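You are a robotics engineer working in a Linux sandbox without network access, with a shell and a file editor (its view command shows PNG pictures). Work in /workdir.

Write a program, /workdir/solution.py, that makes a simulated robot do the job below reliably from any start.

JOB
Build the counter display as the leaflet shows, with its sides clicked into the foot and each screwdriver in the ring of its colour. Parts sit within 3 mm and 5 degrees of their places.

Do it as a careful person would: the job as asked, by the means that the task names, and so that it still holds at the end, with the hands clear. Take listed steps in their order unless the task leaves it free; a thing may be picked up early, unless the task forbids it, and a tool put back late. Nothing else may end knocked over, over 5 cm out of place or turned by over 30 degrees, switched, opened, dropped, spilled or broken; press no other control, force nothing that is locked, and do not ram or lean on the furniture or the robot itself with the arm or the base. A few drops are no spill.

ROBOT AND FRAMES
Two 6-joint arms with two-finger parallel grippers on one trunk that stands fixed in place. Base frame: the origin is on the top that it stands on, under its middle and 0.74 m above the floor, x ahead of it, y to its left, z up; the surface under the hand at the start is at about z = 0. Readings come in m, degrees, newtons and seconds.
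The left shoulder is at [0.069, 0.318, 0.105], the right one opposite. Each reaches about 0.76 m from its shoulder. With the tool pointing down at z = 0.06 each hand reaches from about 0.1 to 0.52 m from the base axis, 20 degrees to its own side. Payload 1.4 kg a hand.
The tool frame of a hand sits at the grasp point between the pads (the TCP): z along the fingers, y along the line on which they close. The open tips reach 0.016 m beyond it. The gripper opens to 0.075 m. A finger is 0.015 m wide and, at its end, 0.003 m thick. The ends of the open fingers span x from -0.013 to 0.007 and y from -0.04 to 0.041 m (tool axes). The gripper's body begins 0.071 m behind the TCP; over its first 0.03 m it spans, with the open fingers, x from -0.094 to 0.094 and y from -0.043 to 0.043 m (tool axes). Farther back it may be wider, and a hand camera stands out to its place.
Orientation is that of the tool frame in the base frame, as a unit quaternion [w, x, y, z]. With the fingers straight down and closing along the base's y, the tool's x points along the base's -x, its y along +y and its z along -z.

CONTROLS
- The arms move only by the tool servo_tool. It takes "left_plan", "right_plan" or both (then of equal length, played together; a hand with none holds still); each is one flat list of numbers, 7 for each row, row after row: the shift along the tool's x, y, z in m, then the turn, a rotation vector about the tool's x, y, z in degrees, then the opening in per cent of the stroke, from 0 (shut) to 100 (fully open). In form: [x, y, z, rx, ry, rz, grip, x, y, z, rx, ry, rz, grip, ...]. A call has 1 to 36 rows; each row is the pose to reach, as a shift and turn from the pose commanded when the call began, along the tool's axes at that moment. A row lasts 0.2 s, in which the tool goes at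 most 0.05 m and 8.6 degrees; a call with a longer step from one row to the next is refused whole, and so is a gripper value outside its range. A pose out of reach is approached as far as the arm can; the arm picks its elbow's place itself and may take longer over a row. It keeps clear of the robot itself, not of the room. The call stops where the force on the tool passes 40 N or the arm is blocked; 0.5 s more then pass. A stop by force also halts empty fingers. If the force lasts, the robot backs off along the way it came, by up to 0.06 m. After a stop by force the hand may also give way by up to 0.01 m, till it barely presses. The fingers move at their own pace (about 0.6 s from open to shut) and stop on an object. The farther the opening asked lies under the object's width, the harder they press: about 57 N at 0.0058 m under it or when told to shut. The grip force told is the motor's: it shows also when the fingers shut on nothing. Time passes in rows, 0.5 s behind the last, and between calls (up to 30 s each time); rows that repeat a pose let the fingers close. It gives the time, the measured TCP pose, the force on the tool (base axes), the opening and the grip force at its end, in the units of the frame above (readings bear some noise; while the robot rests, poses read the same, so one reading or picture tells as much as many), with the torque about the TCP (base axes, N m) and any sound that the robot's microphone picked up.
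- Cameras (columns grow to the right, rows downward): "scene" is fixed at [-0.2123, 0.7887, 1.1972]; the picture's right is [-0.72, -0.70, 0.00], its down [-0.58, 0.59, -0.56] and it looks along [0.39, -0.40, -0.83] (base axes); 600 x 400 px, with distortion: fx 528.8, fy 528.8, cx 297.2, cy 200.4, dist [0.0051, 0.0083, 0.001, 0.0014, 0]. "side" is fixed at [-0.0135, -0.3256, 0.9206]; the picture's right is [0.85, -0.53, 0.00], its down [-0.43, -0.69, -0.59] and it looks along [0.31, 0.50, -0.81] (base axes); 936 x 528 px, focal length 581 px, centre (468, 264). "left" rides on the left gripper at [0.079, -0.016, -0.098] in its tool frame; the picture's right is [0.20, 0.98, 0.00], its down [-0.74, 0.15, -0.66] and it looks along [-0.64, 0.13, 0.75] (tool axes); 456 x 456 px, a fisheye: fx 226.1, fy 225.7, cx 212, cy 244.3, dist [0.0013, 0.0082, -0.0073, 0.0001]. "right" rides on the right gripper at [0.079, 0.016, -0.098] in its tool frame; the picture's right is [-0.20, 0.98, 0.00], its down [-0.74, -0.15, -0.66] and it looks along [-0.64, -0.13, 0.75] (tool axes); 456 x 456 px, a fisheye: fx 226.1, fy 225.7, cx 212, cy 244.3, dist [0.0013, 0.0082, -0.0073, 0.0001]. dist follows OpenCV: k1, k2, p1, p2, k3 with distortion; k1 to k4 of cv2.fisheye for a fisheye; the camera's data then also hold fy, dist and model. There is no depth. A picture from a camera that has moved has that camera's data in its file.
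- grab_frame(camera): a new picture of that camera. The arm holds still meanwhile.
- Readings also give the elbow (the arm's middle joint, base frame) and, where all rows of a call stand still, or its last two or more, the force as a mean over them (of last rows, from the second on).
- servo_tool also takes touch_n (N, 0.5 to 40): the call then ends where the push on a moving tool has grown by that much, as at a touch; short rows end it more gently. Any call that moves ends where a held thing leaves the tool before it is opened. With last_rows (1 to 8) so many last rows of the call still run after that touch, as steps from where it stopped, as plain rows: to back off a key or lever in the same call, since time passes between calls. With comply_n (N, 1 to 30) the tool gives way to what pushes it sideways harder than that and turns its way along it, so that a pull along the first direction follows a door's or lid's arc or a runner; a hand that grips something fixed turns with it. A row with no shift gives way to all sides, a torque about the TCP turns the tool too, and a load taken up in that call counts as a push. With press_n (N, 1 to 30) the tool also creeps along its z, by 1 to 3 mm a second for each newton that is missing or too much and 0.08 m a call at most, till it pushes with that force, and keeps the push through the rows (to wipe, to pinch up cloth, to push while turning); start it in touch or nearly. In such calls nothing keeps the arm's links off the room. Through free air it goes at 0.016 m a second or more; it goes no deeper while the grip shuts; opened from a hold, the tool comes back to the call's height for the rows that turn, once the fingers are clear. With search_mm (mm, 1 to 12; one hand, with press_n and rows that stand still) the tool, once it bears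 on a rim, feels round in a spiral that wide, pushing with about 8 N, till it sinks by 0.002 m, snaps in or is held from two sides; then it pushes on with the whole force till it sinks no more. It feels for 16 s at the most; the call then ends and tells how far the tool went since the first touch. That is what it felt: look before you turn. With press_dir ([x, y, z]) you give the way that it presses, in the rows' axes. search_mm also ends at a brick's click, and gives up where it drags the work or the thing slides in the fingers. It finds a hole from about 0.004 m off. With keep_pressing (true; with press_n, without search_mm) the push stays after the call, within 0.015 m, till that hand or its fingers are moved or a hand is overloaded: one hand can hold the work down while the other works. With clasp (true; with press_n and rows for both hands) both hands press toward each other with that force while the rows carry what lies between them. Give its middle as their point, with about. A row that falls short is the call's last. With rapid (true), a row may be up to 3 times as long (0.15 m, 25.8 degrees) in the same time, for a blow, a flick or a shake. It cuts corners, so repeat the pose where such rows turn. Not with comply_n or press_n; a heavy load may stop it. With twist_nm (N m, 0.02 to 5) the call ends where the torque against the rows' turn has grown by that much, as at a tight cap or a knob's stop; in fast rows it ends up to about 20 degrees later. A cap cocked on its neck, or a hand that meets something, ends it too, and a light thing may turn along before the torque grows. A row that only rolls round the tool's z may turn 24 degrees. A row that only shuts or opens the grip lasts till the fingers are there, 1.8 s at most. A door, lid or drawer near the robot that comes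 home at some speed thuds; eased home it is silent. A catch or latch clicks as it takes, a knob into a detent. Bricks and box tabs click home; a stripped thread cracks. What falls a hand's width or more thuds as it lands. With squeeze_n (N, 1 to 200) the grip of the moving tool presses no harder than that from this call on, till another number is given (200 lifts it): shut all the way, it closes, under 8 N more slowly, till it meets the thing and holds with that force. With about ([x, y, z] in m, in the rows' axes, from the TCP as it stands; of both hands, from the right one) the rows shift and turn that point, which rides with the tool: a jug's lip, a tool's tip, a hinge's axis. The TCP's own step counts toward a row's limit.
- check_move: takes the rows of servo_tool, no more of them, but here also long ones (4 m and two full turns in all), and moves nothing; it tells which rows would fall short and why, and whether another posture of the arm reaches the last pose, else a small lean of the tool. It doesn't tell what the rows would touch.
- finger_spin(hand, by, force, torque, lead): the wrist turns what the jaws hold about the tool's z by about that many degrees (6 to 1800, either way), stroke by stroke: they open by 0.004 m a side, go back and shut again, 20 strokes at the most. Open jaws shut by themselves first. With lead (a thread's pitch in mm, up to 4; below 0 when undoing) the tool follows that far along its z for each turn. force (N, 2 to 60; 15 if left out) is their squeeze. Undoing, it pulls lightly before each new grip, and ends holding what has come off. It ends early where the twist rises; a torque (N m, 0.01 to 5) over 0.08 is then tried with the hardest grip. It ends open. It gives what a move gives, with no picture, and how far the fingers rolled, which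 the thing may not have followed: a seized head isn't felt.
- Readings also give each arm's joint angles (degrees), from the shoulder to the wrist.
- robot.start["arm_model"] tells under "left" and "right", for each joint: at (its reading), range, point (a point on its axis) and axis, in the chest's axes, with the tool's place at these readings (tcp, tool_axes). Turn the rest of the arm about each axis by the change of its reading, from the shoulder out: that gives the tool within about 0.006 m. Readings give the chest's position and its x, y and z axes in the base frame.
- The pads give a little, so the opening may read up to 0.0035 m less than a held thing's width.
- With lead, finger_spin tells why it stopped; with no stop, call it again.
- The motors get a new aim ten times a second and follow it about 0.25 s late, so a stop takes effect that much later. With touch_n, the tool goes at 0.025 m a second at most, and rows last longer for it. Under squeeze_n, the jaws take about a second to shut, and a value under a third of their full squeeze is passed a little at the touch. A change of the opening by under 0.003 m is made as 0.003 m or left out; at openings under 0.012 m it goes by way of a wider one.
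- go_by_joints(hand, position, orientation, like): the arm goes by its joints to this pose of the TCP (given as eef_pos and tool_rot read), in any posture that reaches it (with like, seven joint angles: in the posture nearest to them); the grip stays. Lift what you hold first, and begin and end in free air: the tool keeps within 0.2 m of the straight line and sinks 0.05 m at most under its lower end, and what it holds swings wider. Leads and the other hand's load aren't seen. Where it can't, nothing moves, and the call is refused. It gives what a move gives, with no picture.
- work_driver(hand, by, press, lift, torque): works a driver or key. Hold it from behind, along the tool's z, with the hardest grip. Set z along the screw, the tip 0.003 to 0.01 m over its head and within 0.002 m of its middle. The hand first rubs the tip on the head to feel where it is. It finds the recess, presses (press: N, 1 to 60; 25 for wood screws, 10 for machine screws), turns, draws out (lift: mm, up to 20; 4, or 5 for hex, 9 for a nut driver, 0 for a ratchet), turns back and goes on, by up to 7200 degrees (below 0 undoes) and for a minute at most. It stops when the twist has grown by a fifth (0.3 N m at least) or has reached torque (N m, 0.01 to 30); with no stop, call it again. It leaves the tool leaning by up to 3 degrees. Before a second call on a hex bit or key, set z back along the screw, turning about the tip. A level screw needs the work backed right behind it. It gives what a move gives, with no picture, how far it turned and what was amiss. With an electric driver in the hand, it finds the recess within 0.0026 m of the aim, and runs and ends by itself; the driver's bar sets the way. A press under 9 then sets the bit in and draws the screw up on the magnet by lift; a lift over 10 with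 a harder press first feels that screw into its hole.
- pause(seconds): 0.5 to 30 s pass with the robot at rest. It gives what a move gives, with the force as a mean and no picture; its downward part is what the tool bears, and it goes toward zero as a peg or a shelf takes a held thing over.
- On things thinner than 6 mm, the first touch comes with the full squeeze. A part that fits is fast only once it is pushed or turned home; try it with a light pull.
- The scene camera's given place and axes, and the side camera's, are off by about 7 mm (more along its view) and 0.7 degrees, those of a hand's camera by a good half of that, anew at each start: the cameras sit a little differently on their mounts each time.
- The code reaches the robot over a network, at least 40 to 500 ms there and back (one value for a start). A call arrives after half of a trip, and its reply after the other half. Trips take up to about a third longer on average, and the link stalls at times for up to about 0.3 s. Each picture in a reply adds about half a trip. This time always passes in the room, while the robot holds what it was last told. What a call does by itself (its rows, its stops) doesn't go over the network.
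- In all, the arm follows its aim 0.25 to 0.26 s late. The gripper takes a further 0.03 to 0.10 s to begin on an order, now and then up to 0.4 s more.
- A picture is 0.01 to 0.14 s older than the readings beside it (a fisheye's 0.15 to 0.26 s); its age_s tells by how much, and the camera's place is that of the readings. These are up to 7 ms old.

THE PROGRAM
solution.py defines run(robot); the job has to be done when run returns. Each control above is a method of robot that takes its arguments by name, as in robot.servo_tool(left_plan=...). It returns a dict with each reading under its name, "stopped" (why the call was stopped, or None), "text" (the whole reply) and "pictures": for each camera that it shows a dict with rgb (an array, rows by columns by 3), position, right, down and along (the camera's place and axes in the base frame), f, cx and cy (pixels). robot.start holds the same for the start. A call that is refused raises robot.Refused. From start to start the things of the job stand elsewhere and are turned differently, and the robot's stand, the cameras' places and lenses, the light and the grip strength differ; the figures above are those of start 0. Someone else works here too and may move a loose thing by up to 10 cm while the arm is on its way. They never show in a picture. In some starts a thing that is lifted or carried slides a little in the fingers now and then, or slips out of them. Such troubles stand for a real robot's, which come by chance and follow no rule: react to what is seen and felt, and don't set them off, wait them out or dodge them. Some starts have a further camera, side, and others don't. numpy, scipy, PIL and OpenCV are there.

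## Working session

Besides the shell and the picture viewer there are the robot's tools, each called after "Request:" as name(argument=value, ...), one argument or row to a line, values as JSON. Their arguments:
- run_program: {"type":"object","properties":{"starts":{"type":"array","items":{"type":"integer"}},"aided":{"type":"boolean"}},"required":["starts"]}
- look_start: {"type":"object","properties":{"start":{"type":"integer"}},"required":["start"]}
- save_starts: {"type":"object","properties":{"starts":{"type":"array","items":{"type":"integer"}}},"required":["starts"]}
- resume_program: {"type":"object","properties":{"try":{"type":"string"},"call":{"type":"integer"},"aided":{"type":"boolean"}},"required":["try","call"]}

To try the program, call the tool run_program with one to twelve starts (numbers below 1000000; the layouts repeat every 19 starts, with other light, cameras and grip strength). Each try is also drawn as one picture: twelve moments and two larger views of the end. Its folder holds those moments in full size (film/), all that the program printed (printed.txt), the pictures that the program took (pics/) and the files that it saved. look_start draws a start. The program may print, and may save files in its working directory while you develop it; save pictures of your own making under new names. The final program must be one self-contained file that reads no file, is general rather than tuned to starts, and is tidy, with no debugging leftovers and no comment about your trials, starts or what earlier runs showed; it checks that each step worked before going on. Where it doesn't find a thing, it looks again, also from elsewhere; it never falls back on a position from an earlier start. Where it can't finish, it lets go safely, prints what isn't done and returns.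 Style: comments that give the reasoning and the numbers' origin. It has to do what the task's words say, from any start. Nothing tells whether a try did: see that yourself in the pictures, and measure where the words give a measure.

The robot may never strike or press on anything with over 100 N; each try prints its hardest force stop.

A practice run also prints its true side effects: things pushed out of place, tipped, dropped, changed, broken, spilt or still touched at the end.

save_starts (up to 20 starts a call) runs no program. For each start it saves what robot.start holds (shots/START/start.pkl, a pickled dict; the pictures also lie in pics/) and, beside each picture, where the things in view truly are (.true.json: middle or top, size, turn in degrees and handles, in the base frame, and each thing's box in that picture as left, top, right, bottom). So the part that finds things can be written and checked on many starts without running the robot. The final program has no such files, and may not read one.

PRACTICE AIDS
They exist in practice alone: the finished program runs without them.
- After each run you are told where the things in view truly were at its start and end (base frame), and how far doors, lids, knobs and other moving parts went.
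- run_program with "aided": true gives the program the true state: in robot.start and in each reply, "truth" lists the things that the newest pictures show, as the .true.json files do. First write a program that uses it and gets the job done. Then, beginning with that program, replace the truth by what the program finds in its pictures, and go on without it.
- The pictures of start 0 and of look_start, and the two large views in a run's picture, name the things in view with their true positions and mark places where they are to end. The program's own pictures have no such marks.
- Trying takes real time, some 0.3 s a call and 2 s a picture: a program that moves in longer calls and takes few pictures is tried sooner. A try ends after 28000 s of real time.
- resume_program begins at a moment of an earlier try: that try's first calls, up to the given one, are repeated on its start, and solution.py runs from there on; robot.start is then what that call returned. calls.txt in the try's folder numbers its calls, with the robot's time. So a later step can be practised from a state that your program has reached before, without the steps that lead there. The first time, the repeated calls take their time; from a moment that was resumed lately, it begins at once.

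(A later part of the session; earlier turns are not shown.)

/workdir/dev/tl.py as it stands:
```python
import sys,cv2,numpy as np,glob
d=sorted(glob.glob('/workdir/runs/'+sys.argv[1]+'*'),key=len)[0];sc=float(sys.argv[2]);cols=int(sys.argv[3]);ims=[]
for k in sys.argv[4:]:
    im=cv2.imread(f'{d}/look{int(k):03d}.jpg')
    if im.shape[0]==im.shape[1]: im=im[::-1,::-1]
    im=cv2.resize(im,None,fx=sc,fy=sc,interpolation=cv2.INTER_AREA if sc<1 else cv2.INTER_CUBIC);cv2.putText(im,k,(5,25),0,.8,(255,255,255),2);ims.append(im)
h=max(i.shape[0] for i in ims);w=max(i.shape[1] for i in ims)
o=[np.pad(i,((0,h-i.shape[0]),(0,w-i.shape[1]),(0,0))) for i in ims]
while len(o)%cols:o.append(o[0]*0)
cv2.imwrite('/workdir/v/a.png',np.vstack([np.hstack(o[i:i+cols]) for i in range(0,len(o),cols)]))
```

View /workdir/v/a.png

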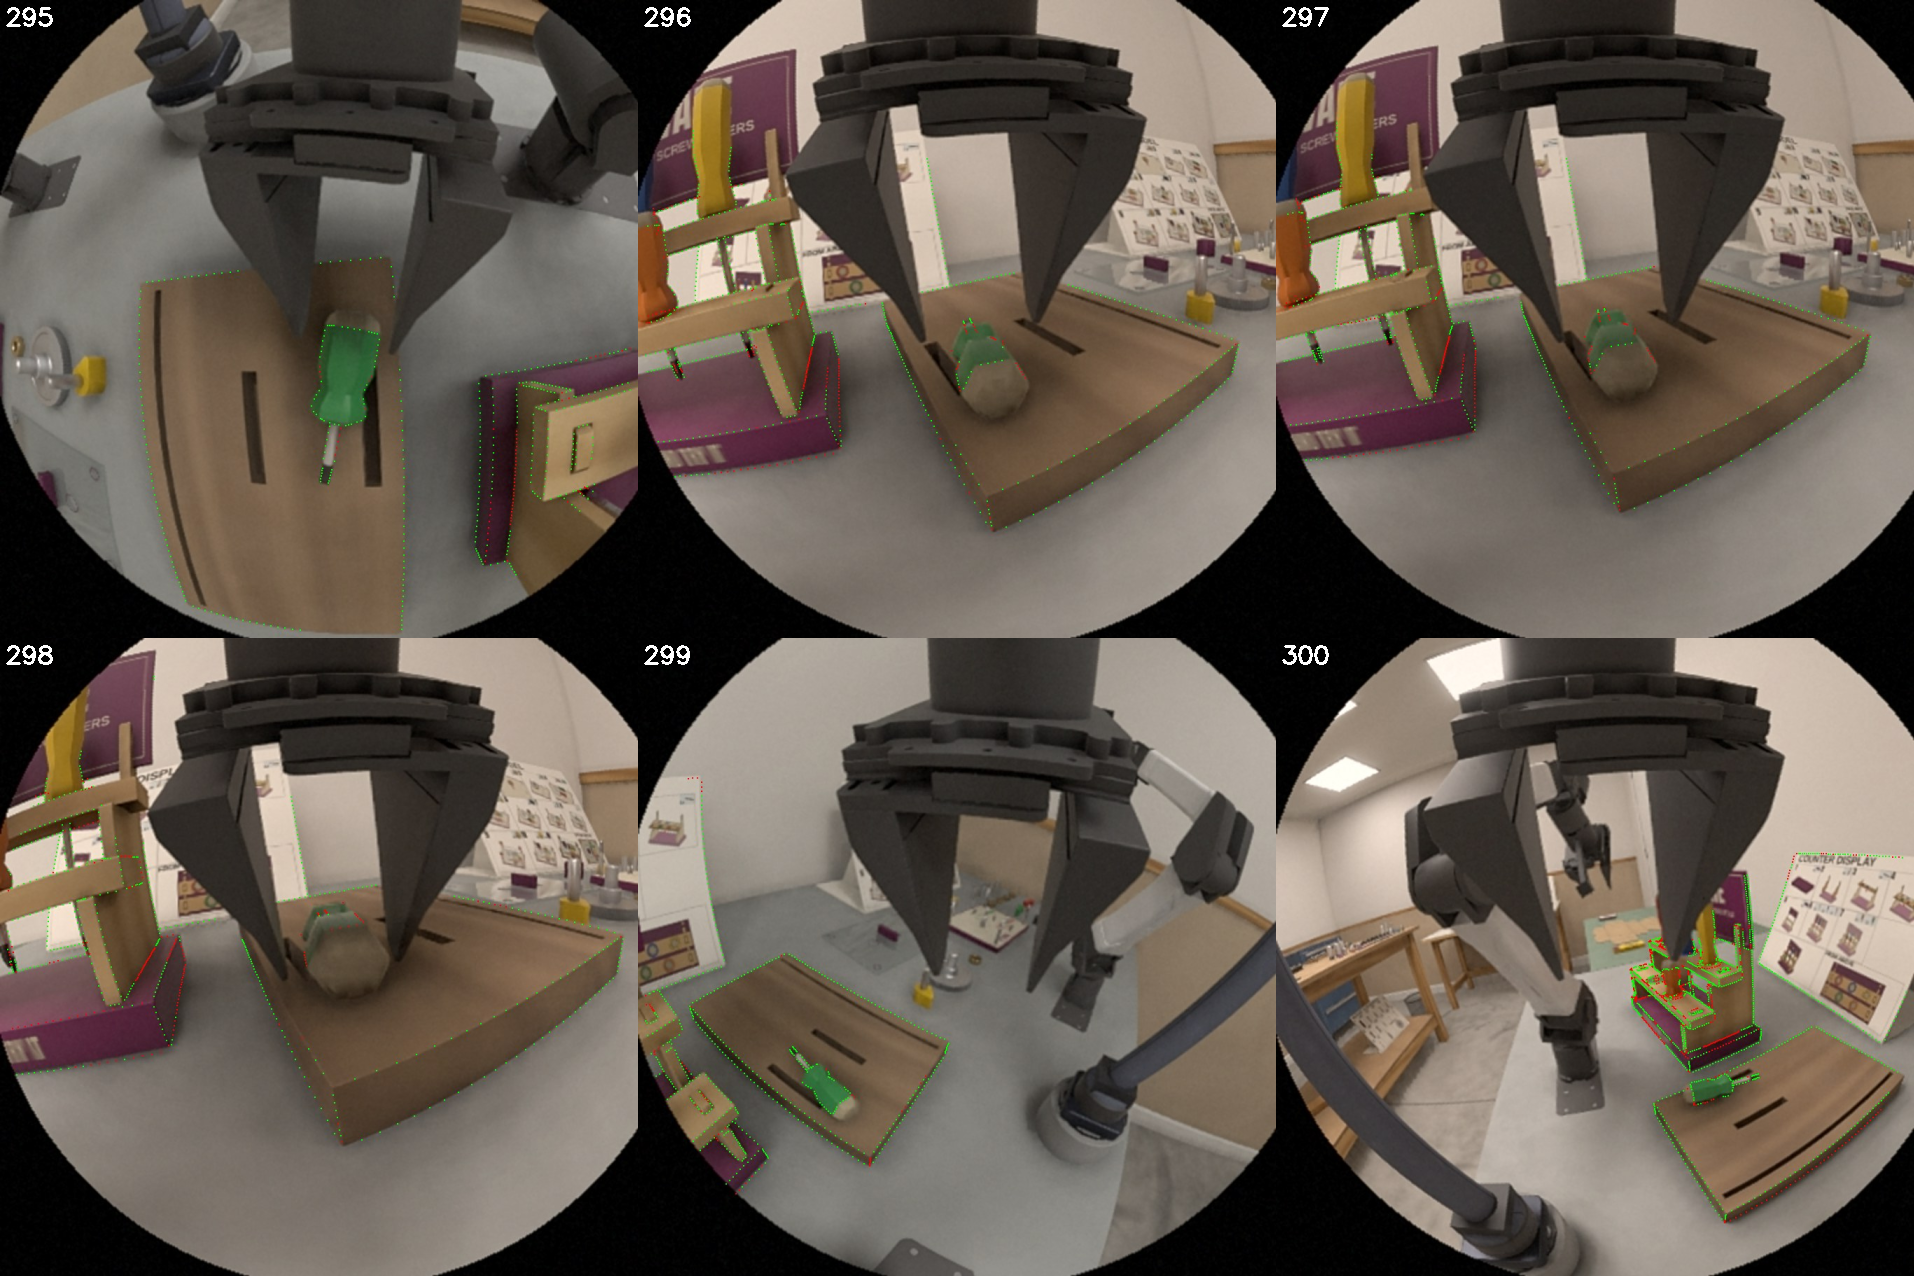

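```bash
cd /workdir; grep -v "checkpoint\|found" runs/060_start145/log.txt | sed -n '/INSTALL red/,/DONE red/p' | cut -c1-170 | head -130
```

```text
INSTALL red driver t 723.1 call 334
 PICK red driver left at [ 7.  0. 58.] z [-0.94  0.   -0.34] x [-0.34  0.    0.94]
  look 125 left c341 t754 [ 0.9 -0.   0.6  0.  -0.3 -0.3] leaflet:0.00/7 foot:0.47/76 sign:0.94/27 first:0.89/92 three:0.73/33 two:0.65/26 red:0.95/71 orange:0.87/63
  look 126 left c341 t754 [ 0.1  0.1  0.1  0.  -0.   0. ] leaflet:0.00/7 foot:0.47/76 sign:0.94/27 first:0.88/93 three:0.73/33 two:0.69/26 red:0.95/72 orange:0.86/63
  look 127 left c343 t758 [ 0.1 -1.1  0.1  0.1  0.2  0.1] leaflet:0.11/7 foot:0.45/73 first:1.00/34 red:0.85/67 orange:0.66/47
  look 128 left c343 t758 [ 0.1 -0.1 -0.  -0.  -0.  -0. ] foot:0.43/72 leaflet:0.16/8 first:1.00/34 red:0.85/67 orange:0.68/47
  look 129 left c345 t761 [-0.2 -0.3  0.3  0.1  0.   0. ] leaflet:0.04/7 foot:0.48/52 first:0.79/25 red:0.63/63
   clamp w 0.0278 [ 0.   0.  -1.1  0.  -0.1  0. ]
  look 130 left c350 t768 [ 0.5 -0.1 -0.3  0.1 -0.2 -0. ] leaflet:0.24/11 foot:0.47/67 first:0.93/33 red:0.65/53
     in hand w 0.0278 [ 0.7  0.  -1.6 -0.3 -0.3  0.2]
  look 131 left c355 t794 [-1.6  2.  -3.8  1.   0.2 -0.9] foot:0.40/8 rest:0.14/45 leaflet:0.78/53 sign:0.63/59 second:0.55/26 three:0.78/55 two:0.82/11 yellow:0.76/21 re
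  look 132 left c355 t794 [-0.3  1.  -0.4  0.1  0.1 -0.1] foot:0.26/8 rest:0.99/39 leaflet:0.86/53 sign:0.63/56 second:0.56/26 three:0.78/55 two:0.78/11 yellow:0.86/20 re
  look 133 right c356 t794 [ 0.8 -1.1 -0.6  0.1 -0.2  0. ] leaflet:0.08/14 foot:0.89/13 sign:0.75/77 first:0.82/62 second:0.96/39 three:0.82/192 yellow:0.90/55 blue:0.71/
     in hand w 0.0278 [ 2.3 -0.1 -4.8 -0.8  0.9  0.6]
     seen [  0.3   1.6 150.6] rot [-0.2  1.9  0.2]
  look 134 left c358 t799 [-1.4  2.1 -1.2  0.1  0.1 -0.2] rest:1.00/54 leaflet:0.98/51 sign:0.86/94 second:0.71/43 three:0.74/63 two:0.88/30 yellow:0.66/30 red:0.76/52
  look 135 right c359 t799 [-0.1 -0.1 -0.2 -0.   0.  -0. ] leaflet:0.07/14 foot:0.92/13 sign:0.61/74 first:0.83/63 second:0.96/39 three:0.81/192 yellow:0.90/55 blue:0.76/
     in hand w 0.0278 [ 2.4 -0.3 -2.7 -1.2  0.8  0.4]
     seen [  0.3   0.9 102.4] rot [ 0.4 -0.4 -0.9]
     bear (0,) [ 4.4  4.4 97.2] rot [-3.4 -0.  -0.9] F [-6.2  6.1  1.4]
  look 136 left c365 t807 [ 1.   1.  -1.7  0.4 -0.2  0.1] foot:0.00/7 blue:0.39/8 rest:0.98/62 leaflet:0.98/49 sign:0.86/101 second:0.60/49 three:0.78/71 two:0.92/28 yell
  look 137 right c366 t807 [-0.1 -0.2 -0.1 -0.   0.   0. ] leaflet:0.05/14 foot:0.89/13 sign:0.64/71 first:0.87/63 second:0.98/39 three:0.81/192 yellow:0.91/55 blue:0.74/
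     in hand w 0.0278 [ 2.3 -0.4 -2.5 -1.   0.6  0.6]
     seen [ 5.8  4.7 98.7] rot [-3.8  0.3 -0.8]
     bear (4,) [ 6.6  8.4 95.8] rot [-2.7 -0.3  0.5] F [-0.7  1.3  3.3]
  look 138 left c368 t812 [-1.4  1.3 -3.5  0.   1.   0.3] second:0.44/47 three:0.45/67 yellow:0.22/30 blue:0.00/12 rest:0.97/61 leaflet:0.69/50 sign:0.70/97 two:0.69/28 r
 FOOT MOVED
  look 139 left c368 t812 [ 0.7  0.6 -0.5  0.  -0.1 -0. ] blue:0.34/8 rest:0.99/62 leaflet:0.71/49 sign:0.89/97 second:0.60/47 three:0.78/69 two:0.96/30 yellow:0.79/30 re
  look 140 right c369 t812 [ 0.2 -0.1  0.1  0.1  0.  -0. ] leaflet:0.05/14 second:0.18/39 yellow:0.30/56 blue:0.19/56 first:0.39/63 foot:0.76/13 sign:0.49/73 three:0.55/1
 FOOT MOVED
  look 141 right c369 t812 [-0. -0. -0. -0.  0. -0.] leaflet:0.05/14 foot:0.92/13 sign:0.62/71 first:0.82/63 second:1.00/39 three:0.81/192 yellow:0.94/56 blue:0.68/57 red
     in hand w 0.0278 [ 3.6 -0.3  0.3 -1.   0.6  0.7]
     seen [ 6.1  5.4 98.9] rot [-2.1 -0.1 -0.5]
     bear () [  1.1   0.9 104.4] rot [-2.3 -0.3 -1.3] F [-6.5  5.6 -2.1]
  look 142 left c375 t826 [ 1.4  0.7  1.7  0.2 -0.8 -0.3] rest:0.96/62 leaflet:0.99/48 sign:0.88/96 second:0.64/48 three:0.73/71 two:0.94/30 yellow:0.86/30 blue:0.63/8 re
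  look 143 right c376 t826 [ 0.  -0.2  0.  -0.1  0.   0. ] leaflet:0.05/15 foot:0.89/13 sign:0.60/73 first:0.79/63 second:0.98/39 three:0.82/192 yellow:0.92/56 blue:0.66/
     in hand w 0.0278 [ 2.  -0.4 -1.5 -1.2  0.8  0.8]
     seen [  4.5   6.7 102.6] rot [-3.5  0.2 -0.2]
     bear (0,) [ 3.5  1.8 97.3] rot [-2.9  0.2 -0.7] F [-15.   11.3  -1.6]
  look 144 left c382 t836 [-0.2  1.2 -1.5  0.2 -0.2  0.1] rest:0.98/62 leaflet:0.98/49 sign:0.86/103 second:0.59/48 three:0.78/70 two:1.00/30 yellow:0.74/31 blue:0.67/8 r
  look 145 right c383 t836 [ 0.  -0.  -0.1 -0.  -0.  -0. ] leaflet:0.05/15 foot:0.88/12 sign:0.62/71 first:0.82/63 second:1.00/39 three:0.82/192 yellow:0.91/56 blue:0.70/
     in hand w 0.0278 [ 2.6 -0.4 -2.2 -1.1  0.9  0.8]
     seen [ 4.   3.7 98.9] rot [-3.1  0.5 -0.6]
     bear (4,) [-2.3  5.1 86.2] rot [-0.3 -2.   0. ] F [-6.   6.3 -2.3]
  look 146 left c385 t840 [ 2.4 -0.9 -1.5  0.2  0.3  0.3] rest:1.00/58 leaflet:0.99/51 sign:0.83/112 second:0.65/46 three:0.81/65 two:0.97/36 yellow:0.74/32 blue:0.73/15 
  look 147 right c386 t840 [ 0.  -0.1 -0.  -0.  -0.  -0. ] leaflet:0.05/15 foot:0.92/12 sign:0.58/67 first:0.84/63 second:1.00/39 three:0.83/191 yellow:0.89/56 blue:0.77/
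     in hand w 0.0278 [ 2.  -0.4 -2.1 -1.7  1.9  1. ]
     seen [-0.9  0.1 88.1] rot [-0.1 -0.7 -0.9]
     bear (np.float64(0.0),) [-0.8 -1.6 85.2] rot [-2.3 -0.1 -1.2] F [-12.2  10.6  -1.3]
     bear (np.float64(0.0),) [-0.6  0.7 58.7] rot [-4.8 -0.3 -1.5] F [-13.6  14.6  -2. ]
     bear (np.float64(0.0),) [ 1.6  5.3 35.4] rot [-7.9 -0.7 -1.8] F [-13.3  13.3  -0.9]
     bear () [ -1.3   1.4 105.2] rot [-0.8 -1.1 -0.8] F [-12.    7.1  -4.8]
install: the red driver jams
INSTALL red driver t 857.0 call 393
  look 148 left c395 t861 [-1.5  2.8 -0.6  0.3  0.  -0.4] rest:0.98/47 leaflet:0.81/59 sign:0.80/71 second:0.71/34 three:0.76/60 two:0.94/27 yellow:0.73/26 red:0.70/52
  look 149 right c396 t861 [ 0.6 -3.7 -0.5 -0.  -0.2  0.1] sign:0.52/67 first:0.53/57 three:0.92/88 two:1.00/8 yellow:0.93/26 blue:0.72/46 red:0.87/90
     in hand w 0.0278 [ 2.4 -0.2 -2.5 -1.   2.4  0.6]
  look 150 left c402 t888 [-0.2  0.7 -0.3 -0.  -0.1 -0.2] rest:0.99/45 leaflet:0.83/57 sign:0.79/63 second:0.67/29 three:0.72/59 two:0.95/23 yellow:0.83/24 red:0.71/51
  look 151 right c403 t888 [ 0.9 -0.6 -1.1 -0.  -0.2  0.1] leaflet:0.24/13 sign:0.87/95 first:0.74/66 second:0.92/33 three:0.89/170 two:1.00/17 yellow:0.91/52 blue:0.65/6
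     in hand w 0.0278 [ 2.7 -0.2 -2.9 -1.1  2.2  0.7]
     seen [  0.4   4.4 145.9] rot [ 0.5 -0.2  0.6]
  look 152 left c408 t896 [ 1.   1.  -1.2  0.4 -0.2  0. ] rest:0.97/56 leaflet:0.97/50 sign:0.89/96 second:0.71/45 three:0.76/65 two:0.95/32 yellow:0.81/29 red:0.71/50
  look 153 right c409 t896 [ 0.  -0.1  0.1 -0.   0.   0. ] leaflet:0.27/13 sign:0.75/92 first:0.80/66 second:0.91/33 three:0.89/170 two:1.00/17 yellow:0.93/52 blue:0.64/6
     in hand w 0.0278 [ 2.4 -0.4 -2.3 -1.2  2.1  0.7]
     seen [  0.    0.  104.3] rot [-0.2  0.1 -0.2]
     bear (0,) [ 0.3 -0.8 95.2] rot [-0.7  0.2 -0.3] F [-13.8  10.4  -1.8]
  look 154 left c412 t902 [-0.2  1.  -0.8  0.1 -0.1 -0.1] rest:0.99/57 leaflet:0.99/50 sign:0.86/107 second:0.63/47 three:0.75/67 two:0.94/35 yellow:0.80/31 blue:0.67/9 r
  look 155 right c413 t902 [ 0.1 -0.   0.  -0.  -0.   0. ] leaflet:0.27/13 sign:0.75/88 first:0.79/66 second:0.94/33 three:0.88/170 two:1.00/17 yellow:0.94/52 blue:0.68/6
     in hand w 0.0278 [ 1.8 -0.4 -1.9 -1.2  2.2  0.6]
     seen [ 0.1 -0.1 94.8] rot [-0.7  0.3 -0.1]
     bear (np.float64(0.0),) [ 0.6 -0.1 84.6] rot [-2.   0.1 -0.4] F [-13.7  10.7  -2.3]
     bear (np.float64(0.0),) [-0.3  1.3 58.1] rot [-3.9 -0.4 -0.7] F [-15.   12.6  -1.9]
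     bear (np.float64(0.0),) [-0.5  1.3 58.1] rot [-3.9 -0.5 -0.7] F [-15.   13.3  -1.6]
     bear () [ -0.6   4.3 134.7] rot [ 3.3 -0.5  0.8] F [-9.6  5.  -3.3]
install: the red driver jams
INSTALL red driver t 918.7 call 421
 LAY red driver [0.38 0.58 0.01]
install: the left arm was held up 69 mm from its aim
install: the left arm was held up 32 mm from its aim
INSTALL red driver t 946.6 call 431
  look 156 left c438 t984 [-2.   2.9 -2.8  0.7  0.1 -1.2] rest:1.00/42 leaflet:0.88/56 sign:0.81/72 second:0.65/35 three:0.67/59 two:0.98/28 yellow:0.77/25 red:0.71/55
  look 157 right c439 t984 [-0.5 -1.1 -1.1 -0.3  0.   0. ] foot:0.70/87 sign:0.67/43 first:0.83/87 second:0.97/34 three:0.88/166 two:0.92/227 yellow:0.87/27 blue:0.89/58 
     in hand w 0.0278 [ 3.1 -0.  -3.2 -1.6 -1.4  0.4]
     seen [-12.9   9.9 141.7] rot [ 0.2 -4.2  0.9]
  look 158 left c444 t992 [ 1.3  0.9 -2.4  0.6 -0.5  0.3] foot:0.00/11 rest:0.99/53 leaflet:1.00/47 sign:0.85/93 second:0.58/49 three:0.71/75 two:0.97/24 yellow:0.88/30 r
  look 159 right c445 t992 [-0.  -0.2  0.2  0.1  0.   0. ] foot:0.68/88 sign:0.63/41 first:0.71/87 second:0.98/33 three:0.80/166 two:0.92/227 yellow:0.88/28 blue:0.89/58 
     in hand w 0.0278 [ 2.8 -0.3 -2.6 -1.3 -1.6  0.6]
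     seen [  7.6   9.6 107.4] rot [-6.   0.3 -1.3]
     bear (0,) [ -2.1   2.6 106.9] rot [-0.1  0.2 -0.7] F [-16.9   8.9  -4.7]
     bear () [ -0.9   4.5 118.4] rot [ 0.6 -0.  -0.5] F [-15.4   8.3  -4.6]
install: the left arm was held up 13 mm from its aim
INSTALL red driver t 1005.5 call 455
 LAY red driver [0.43 0.57 0.01]
install: the left arm was held up 87 mm from its aim
   call 460 stopped in row 4 (left hand): the force on the tool passed its limit at 40 N (the readings are from after the stop); the commanded pose is now the measured on
install: the left arm was stopped: stopped in row 4 (left hand): the force on the tool passed its limit at 40 N (the readings are from after the stop); the commanded pose
INSTALL red driver t 1028.9 call 463
 LAY red driver [0.37 0.49 0.01]
  look 160 left c465 t1034 [ 0.4  0.9 -1.2  0.7 -0.1  0.2] foot:0.48/89 leaflet:0.66/6 first:0.93/41 three:1.00/9 two:0.85/14 red:0.73/54
     in hand w 0.0278 [ 1.4 -0.1 -1.8 -1.  -2.   0.6]
     bear () [156.4  92.4 -22.8] rot [-120.   -15.1 -119.5] F [-1.1 -1.3  1.6]
  look 161 left c471 t1043 [-1.2  0.3  0.7  0.1 -0.1  0.3] foot:0.51/89 leaflet:0.87/8 first:0.98/38 three:1.00/10 two:0.83/18 red:0.89/75
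  look 162 left c471 t1043 [-0.1  0.3  0.1  0.  -0.   0.1] foot:0.51/89 leaflet:0.93/8 first:0.98/38 three:1.00/10 two:0.83/18 red:0.89/75
 PICK red driver left at [ 7.  0. 59.] z [-0.89  0.   -0.45] x [ 0.45 -0.   -0.89]
  look 163 left c477 t1070 [ 1.7 -2.3  2.2 -0.7  0.1  0.5] foot:0.41/82 leaflet:0.43/13 rest:0.94/18 first:0.79/83 three:0.82/65 two:0.93/95 red:0.99/107 orange:0.81/31
  look 164 left c480 t1074 [ 0.3  0.7  0.7 -0.1 -0.1 -0.1] foot:0.42/97 leaflet:0.59/7 first:0.88/64 two:0.96/59 red:0.97/122
  look 165 left c482 t1077 [ 1.5 -0.6 -0.1 -0.3 -0.3 -0.2] foot:0.46/109 first:0.98/50 two:0.97/52 red:0.75/129
   clamp w 0.0278 [ 0.1  0.  -0.   0.  -0.  -0. ]
  look 166 left c487 t1083 [ 1.1 -0.6  1.  -0.  -0.1  0. ] foot:0.40/109 leaflet:0.54/10 first:0.89/67 three:1.00/11 two:0.97/63 red:0.68/99
     in hand w 0.0278 [-1.7  0.2  0.3 -0.2 -1.6  0.4]
  look 167 left c490 t1098 [-0.  -0.4 -0.1 -0.   0.   0. ] foot:0.39/109 leaflet:0.68/10 first:0.87/67 three:1.00/12 two:0.94/63 red:0.73/99
  look 168 right c491 t1098 [ 1.1 -2.2  0.1 -0.2 -0.4  0.1] leaflet:0.10/8 foot:0.88/95 rest:0.96/16 sign:0.98/50 first:0.90/95 second:0.90/17 three:0.83/144 two:0.95/123
     refit red driver
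  look 169 left c491 t1098 [-0.  -0.3 -0.1 -0.   0.   0. ] foot:0.39/109 leaflet:0.68/10 first:0.87/67 three:1.00/12 two:0.94/62 red:0.69/101
  look 170 right c491 t1098 [ 0.2 -0.1 -0.  -0.  -0.   0. ] leaflet:0.10/8 foot:0.84/95 rest:1.00/16 sign:0.98/50 first:0.89/95 second:0.90/17 three:0.82/144 two:0.95/123
     in hand w 0.0278 [-2.7  0.2 -0.6  0.3 -0.4  0.6]
  look 171 left c499 t1140 [ 0.3  0.3 -1.3  0.1  0.4 -0.2] leaflet:0.48/38 sign:0.83/139 first:0.95/35 second:0.72/12 three:0.75/89 yellow:0.74/49 blue:0.81/53 red:0.79/1
  look 172 right c500 t1140 [ 0.8  0.   1.5  0.1 -0.2  0.1] foot:0.75/28 sign:0.95/44 first:0.67/60 three:0.93/141 two:0.97/133 yellow:0.93/24 blue:0.86/58 red:0.88/95 or
     in hand w 0.0278 [-1.   0.2 -2.4 -0.6 -0.1  0.1]
     seen [-14.3   1.6 139.5] rot [ 0.2 -1.5  2.1]
  look 173 left c502 t1143 [-0.8 -1.2 -0.1 -0.1 -0.   0.1] leaflet:0.00/19 sign:0.92/112 first:0.83/45 second:0.57/19 three:0.70/154 yellow:0.77/54 blue:0.89/62 red:0.80/
  look 174 right c503 t1143 [ 0.  -0.1  0.  -0.  -0.  -0. ] foot:0.75/28 sign:0.90/44 first:0.64/60 three:0.90/141 two:0.99/133 yellow:1.00/24 blue:0.78/58 red:0.80/90 or
     in hand w 0.0278 [-1.  -0.1 -3.1 -3.2 -0.7 -1.3]
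     seen [  1.5  -2.1 104.8] rot [-0.   0.6  2.5]
     bear (0,) [-0.1 -0.2 95. ] rot [ 0.1  0.  -0.2] F [0.3 0.3 0.2]
  look 175 left c507 t1149 [ 0.  -0.4  0.1 -0.2  0.  -0.1] leaflet:0.00/19 sign:0.90/111 first:1.00/46 second:0.61/27 three:0.76/210 yellow:0.87/61 blue:0.90/65 red:0.78/
  look 176 right c508 t1149 [ 0.  -0.1  0.1 -0.   0.   0. ] foot:0.77/28 sign:0.94/44 first:0.62/60 three:0.85/141 two:0.98/133 yellow:1.00/25 blue:0.79/58 red:0.83/86 or
     in hand w 0.0278 [-0.6 -0.2 -3.3 -5.4 -0.9 -2.6]
     seen [ 0.5 -0.7 94.8] rot [ 0.3  0.4 -7.6]
     bear (np.float64(0.0),) [ 1.8 -1.  84.2] rot [ 0.1  0.2 -0.2] F [-1.1  1.5 -0.4]
```

```bash
cd /workdir; grep -B12 -A10 "held up" runs/060_start148/log.txt | cut -c1-170; awk '{m=sqrt($6*$6+$7*$7+$8*$8); if (m>25) print}' runs/060_start148/glide.txt; grep -n "" runs/060_start148/calls.txt | sed -n 1,5p
```

```text
     bear (1.2,) [ 1.4 -0.8  2.1] rot [-0.5 -0.2  0.1] F [0.4 1.2 1.2]
checkpoint orange_in call 456 time 1052.0
  look 171 right c461 t1057 [-0.2 -0.4 -0.1  0.2  0.1 -0.1] leaflet:0.24/26 foot:0.76/159 rest:0.99/17 sign:0.57/69 first:0.82/78 second:0.93/80 three:0.90/84 two:0.82/11
  look 172 left c462 t1057 [-0. -0.  0. -0. -0.  0.] 
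     refit orange driver
  look 173 right c462 t1057 [ 0.   0.  -0.1  0.  -0.  -0. ] leaflet:0.24/25 foot:0.77/159 rest:0.99/17 sign:0.58/69 first:0.82/79 second:0.93/80 three:0.89/85 two:0.82/11
  look 174 left c462 t1057 [-0.  0.  0.  0. -0. -0.] 
     confirm [-0.4 -0.7  0.7] rot [-0.1 -1.3 -2.8]
 DONE orange driver [-0.4 -0.7  0.7] rot [-0.1 -1.3 -2.8]
checkpoint orange call 462 time 1057.4
INSTALL green driver t 1057.4 call 462
 PICK green driver left at [ 7.  0. 34.] z [-0.94  0.   -0.34] x [ 0.34 -0.   -0.94]
install: the right arm was held up 377 mm from its aim
INSTALL green driver t 1076.3 call 469
 PICK green driver left at [ 7.  0. 34.] z [-0.94  0.   -0.34] x [ 0.34 -0.   -0.94]
  look 175 left c474 t1090 [-0.2 -0.1  0.5 -0.1  0.   0. ] foot:0.85/25 green:0.55/71
     found green 1.67 [146. 463.  13.]
  look 176 left c474 t1090 [ 0.1 -0.1  0.1 -0.  -0.  -0. ] foot:0.85/25 green:0.87/71
  look 177 left c476 t1093 [-0.  -0.1  0.3 -0.   0.  -0.1] foot:0.94/31 green:0.90/71
  look 178 left c479 t1097 [ 0.  -0.4  0.1  0.  -0.   0. ] foot:0.85/12 green:0.84/74
   clamp w 0.0277 [-0.4  0.  -0.6  0.  -0.3 -0. ]
  look 179 left c485 t1105 [-0.   0.  -0.2  0.  -0.  -0. ] foot:0.86/26 green:0.96/60
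     in hand w 0.0277 [ 0.1  0.3 -1.  -0.2 -0.4  0. ]
467.00 1.00 913.71 10.00 1.00 9.51 333.39 -174.96 82.84 29.39 81.16 14.56 50.27 34.41 82.90 29.26 81.35 14.87 50.27 34.56 -45.00 -35.00 105.00 55.00 0.00 0.00 63.67 -28.55 137.67 44.66 48.18 64.88 1.70 0.70 0.40
1:1 3.4 s servo_tool
2:2 8.1 s servo_tool
3:3 11.2 s servo_tool
4:4 14.9 s servo_tool
5:5 15.9 s servo_tool
```

```bash
cd /workdir; python3 dev/tl.py 060_start145 0.7 3 133 147 155 157 159 154; ls runs/060_start145/film; awk '$1>350 && $1<465' runs/060_start145/glide.txt | cut -d' ' -f1-8,21-35
```

```text
00_0s.png
01_36s.png
02_99s.png
03_149s.png
04_217s.png
05_310s.png
06_487s.png
07_683s.png
08_843s.png
09_988s.png
10_1218s.png
11_1370s.png
352.00 0.00 550.25 10.00 0.00 -1.67 -1.37 2.24 56.29 -18.20 105.30 82.88 71.97 -95.01 56.47 -19.33 105.59 81.97 71.86 -96.15 1.60 -1.10 -1.30
354.00 1.00 876.27 10.00 0.00 4.96 -1.76 3.86 57.55 14.73 99.53 -25.57 -6.68 76.20 57.02 14.76 98.81 -25.16 -6.74 75.96 -0.40 -1.90 -0.70
357.00 0.00 44.46 9.00 0.00 0.39 0.65 -1.44 54.37 -22.26 116.69 70.30 69.76 -99.92 54.40 -21.28 116.12 71.62 69.64 -98.26 -1.70 0.40 -0.10
360.00 0.00 4.10 9.00 0.00 -1.63 -1.69 -1.56 54.61 -23.00 116.94 70.18 69.94 -100.29 54.75 -23.02 117.25 70.47 70.05 -97.75 -2.90 3.40 -1.10
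361.00 0.00 3.68 9.00 0.00 -1.06 -1.62 -0.93 54.67 -22.97 116.92 70.24 69.98 -100.26 54.69 -22.97 117.14 70.15 70.09 -97.79 -2.10 2.10 -0.80
362.00 0.00 4.19 9.00 0.00 -0.55 -1.76 -1.14 54.68 -22.97 116.92 70.24 69.98 -100.25 54.52 -23.14 117.15 69.64 69.76 -98.13 -4.60 2.20 -1.60
363.00 0.00 4.92 9.00 0.00 -0.63 -1.82 -1.16 54.70 -22.96 116.92 70.26 70.00 -100.24 54.53 -23.04 116.94 70.07 69.57 -98.05 -4.80 3.90 -1.90
371.00 0.00 0.89 9.00 0.00 -1.47 -4.25 -1.01 55.30 -23.62 117.97 69.15 69.70 -101.13 54.96 -23.81 118.06 69.57 69.48 -98.32 -7.50 4.90 -1.60
372.00 0.00 4.15 9.00 0.00 -0.67 -2.45 0.29 55.30 -23.62 117.97 69.15 69.70 -101.13 55.06 -23.76 117.78 68.85 69.35 -98.43 -8.00 5.10 -2.30
373.00 0.00 6.19 9.00 0.00 -1.29 -2.51 0.02 55.33 -23.59 117.94 69.24 69.73 -101.05 55.25 -23.77 117.91 69.19 69.58 -98.22 -9.40 8.00 -2.40
374.00 0.00 6.12 9.00 0.00 -1.25 -1.05 -0.32 55.35 -23.57 117.92 69.30 69.74 -101.00 55.51 -23.59 117.95 69.14 69.74 -98.13 -11.40 9.10 -0.20
377.00 0.00 7.57 9.00 0.00 -0.77 0.53 -1.14 55.02 -22.50 116.42 71.43 69.55 -99.91 55.30 -22.39 116.53 71.41 69.51 -98.28 -10.60 5.10 -4.60
378.00 0.00 2.89 9.00 0.00 -0.57 0.06 -1.11 55.10 -22.49 116.40 71.53 69.62 -99.82 55.26 -22.35 116.49 71.59 69.59 -98.34 -10.90 6.00 -4.10
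379.00 0.00 1.98 9.00 0.00 -0.76 -1.16 0.78 55.11 -22.49 116.40 71.54 69.62 -99.81 55.13 -22.75 116.56 71.04 69.82 -98.48 -12.80 6.90 -4.60
380.00 0.00 3.17 9.00 0.00 -0.01 -0.10 1.04 55.13 -22.49 116.40 71.56 69.64 -99.79 55.17 -21.96 116.02 71.92 70.04 -97.81 -12.70 9.60 -2.20
392.00 0.00 23.65 24.00 0.00 3.86 6.23 -1.15 55.17 -21.43 108.55 77.92 67.95 -99.72 55.28 -19.57 107.58 78.73 68.12 -100.61 -10.80 4.90 -3.70
394.00 1.00 76.45 10.00 0.00 -5.01 1.50 0.24 51.25 31.03 73.01 -21.07 -35.92 86.89 51.88 30.46 74.08 -21.81 -35.11 86.95 -2.90 -1.40 -1.50
398.00 1.00 938.43 10.00 0.00 8.11 0.09 1.34 -45.00 -35.00 105.00 55.00 0.00 0.00 -43.00 -33.90 104.41 54.38 1.27 0.73 2.20 0.10 0.00
399.00 0.00 15.73 10.00 0.00 1.24 4.43 2.63 54.78 -20.21 104.95 80.52 68.32 -100.09 55.22 -19.31 103.78 81.14 68.41 -100.27 -11.00 6.30 -1.00
401.00 1.00 882.78 10.00 0.00 1.36 -4.20 -0.05 57.75 22.84 74.08 4.58 -8.82 59.82 57.46 22.18 74.66 5.04 -8.68 59.78 -0.40 -1.50 -0.80
404.00 0.00 40.63 9.00 0.00 -4.36 -8.54 3.53 54.59 -22.73 115.65 71.86 68.61 -100.54 54.19 -24.61 116.10 72.05 68.68 -99.30 -13.50 11.40 -1.30
405.00 0.00 10.76 9.00 0.00 -0.72 -3.43 -3.09 54.88 -22.69 115.67 72.05 68.73 -100.32 54.45 -23.40 116.65 71.09 68.39 -99.67 -10.80 8.90 -1.90
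406.00 0.00 3.64 9.00 0.00 -0.47 0.09 -2.89 54.90 -22.69 115.67 72.07 68.74 -100.30 55.03 -22.38 115.91 72.52 68.59 -99.13 -12.50 10.50 -1.60
407.00 0.00 1.72 9.00 0.00 -0.42 0.21 -1.79 54.93 -22.69 115.67 72.08 68.75 -100.28 55.06 -22.38 115.68 72.66 68.60 -99.30 -11.60 6.60 -3.40
410.00 0.00 0.94 9.00 0.00 -0.50 -0.06 -0.55 54.94 -22.50 115.51 72.38 68.45 -100.16 55.06 -22.54 115.71 72.38 68.56 -99.71 -12.80 6.40 -3.60
419.00 0.00 52.74 24.00 0.00 6.65 11.56 1.36 55.96 -15.95 97.76 86.88 68.26 -100.10 56.23 -12.90 95.31 88.04 68.63 -101.35 -11.60 6.10 -3.90
420.00 0.00 13.33 24.00 0.00 1.64 3.97 3.56 56.04 -15.96 97.77 86.93 68.31 -100.04 56.28 -15.33 96.67 86.88 68.50 -101.10 -9.60 7.60 -0.70
424.00 0.00 572.66 10.00 1.00 -38.36 -49.19 -29.40 52.00 22.02 94.24 45.02 21.00 54.13 53.01 18.84 104.57 46.84 22.51 49.89 -1.50 -2.80 -0.30
427.00 0.00 25.09 24.00 1.00 -16.09 -21.11 -18.09 53.77 12.31 108.38 51.57 25.61 46.71 53.63 14.18 110.67 54.22 25.08 46.02 -1.10 -1.50 -1.10
429.00 0.00 50.21 24.00 0.00 -6.59 -7.51 -10.31 53.37 11.72 104.13 66.63 25.04 44.99 53.16 13.69 104.78 67.84 24.34 44.53 0.90 0.70 -1.70
430.00 0.00 14.36 24.00 0.00 -2.69 -1.11 1.69 53.37 11.72 104.13 66.63 25.04 44.99 53.27 11.54 103.92 67.49 24.36 44.98 0.10 -0.40 -1.30
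433.00 1.00 884.83 10.00 0.00 3.81 3.49 -3.46 -45.00 -35.00 105.00 55.00 0.00 0.00 -43.65 -35.41 106.10 54.27 0.49 0.90 0.40 0.30 2.00
435.00 0.00 480.09 10.00 0.00 -1.05 0.15 -4.38 55.65 -20.31 105.12 81.19 68.90 -99.38 55.81 -20.92 105.80 80.42 67.72 -98.88 1.10 -0.40 -1.10
437.00 1.00 869.69 10.00 0.00 3.21 -2.45 1.93 56.53 16.75 101.82 -18.25 -18.23 90.33 56.16 16.44 102.17 -18.65 -18.08 90.84 0.50 0.20 0.40
440.00 0.00 36.40 9.00 0.00 -4.48 -8.04 1.46 54.72 -23.66 118.93 68.00 71.86 -101.06 54.49 -24.34 118.97 68.84 72.15 -94.85 -6.20 4.10 -3.00
441.00 0.00 19.28 9.00 0.00 -1.22 -3.41 -1.60 54.96 -23.76 118.99 67.86 72.01 -101.48 54.75 -23.27 118.94 67.95 72.14 -95.71 -8.70 5.80 -3.30
442.00 0.00 15.81 9.00 0.00 -2.40 -4.38 -0.04 54.98 -23.77 119.00 67.85 72.02 -101.51 54.88 -23.69 118.78 68.41 72.07 -95.83 -13.90 5.80 -5.50
443.00 0.00 14.28 9.00 0.00 -2.79 -1.91 -1.15 54.99 -23.77 119.00 67.85 72.03 -101.52 55.41 -23.67 119.07 68.07 72.12 -95.79 -14.10 10.20 -4.30
446.00 0.00 16.09 9.00 0.00 -3.09 -1.22 0.07 54.96 -23.16 118.84 68.93 71.79 -100.90 55.56 -22.61 118.15 71.14 71.76 -95.79 -17.60 14.70 -2.30
447.00 0.00 8.02 9.00 0.00 -3.93 1.44 0.61 55.00 -23.19 118.84 68.89 71.84 -100.95 56.29 -21.60 117.52 73.37 72.38 -94.64 -16.60 11.30 -4.00
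448.00 0.00 3.03 9.00 0.00 -3.68 1.83 -0.40 55.03 -23.21 118.84 68.86 71.88 -100.99 56.31 -21.59 117.63 73.29 72.26 -95.06 -13.20 2.80 -8.00
449.00 0.00 2.37 9.00 0.00 -2.98 2.71 0.27 55.04 -23.21 118.84 68.85 71.89 -100.99 56.29 -21.17 117.19 73.78 72.28 -95.20 -16.20 9.60 -5.30
453.00 0.00 0.34 9.00 1.00 -0.43 6.50 11.80 55.04 -23.33 118.89 68.67 71.95 -101.21 56.27 -19.96 113.61 76.01 72.12 -96.07 -15.40 8.40 -5.20
458.00 0.00 565.13 10.00 1.00 -51.89 -61.00 -33.81 46.03 34.14 75.61 55.98 19.25 63.49 47.60 31.33 87.84 60.22 23.79 57.67 -3.10 -2.20 5.30
462.00 0.00 24.94 24.00 0.00 -3.53 -4.41 -7.53 48.79 24.66 92.59 64.11 27.18 55.14 48.78 25.80 93.00 64.64 27.22 55.04 0.10 1.30 -1.40
464.00 0.00 69.85 10.00 0.00 -2.08 -1.32 0.90 42.80 11.05 108.21 45.65 18.46 58.43 42.81 10.86 108.15 46.31 18.30 58.16 0.30 2.40 -1.30
```

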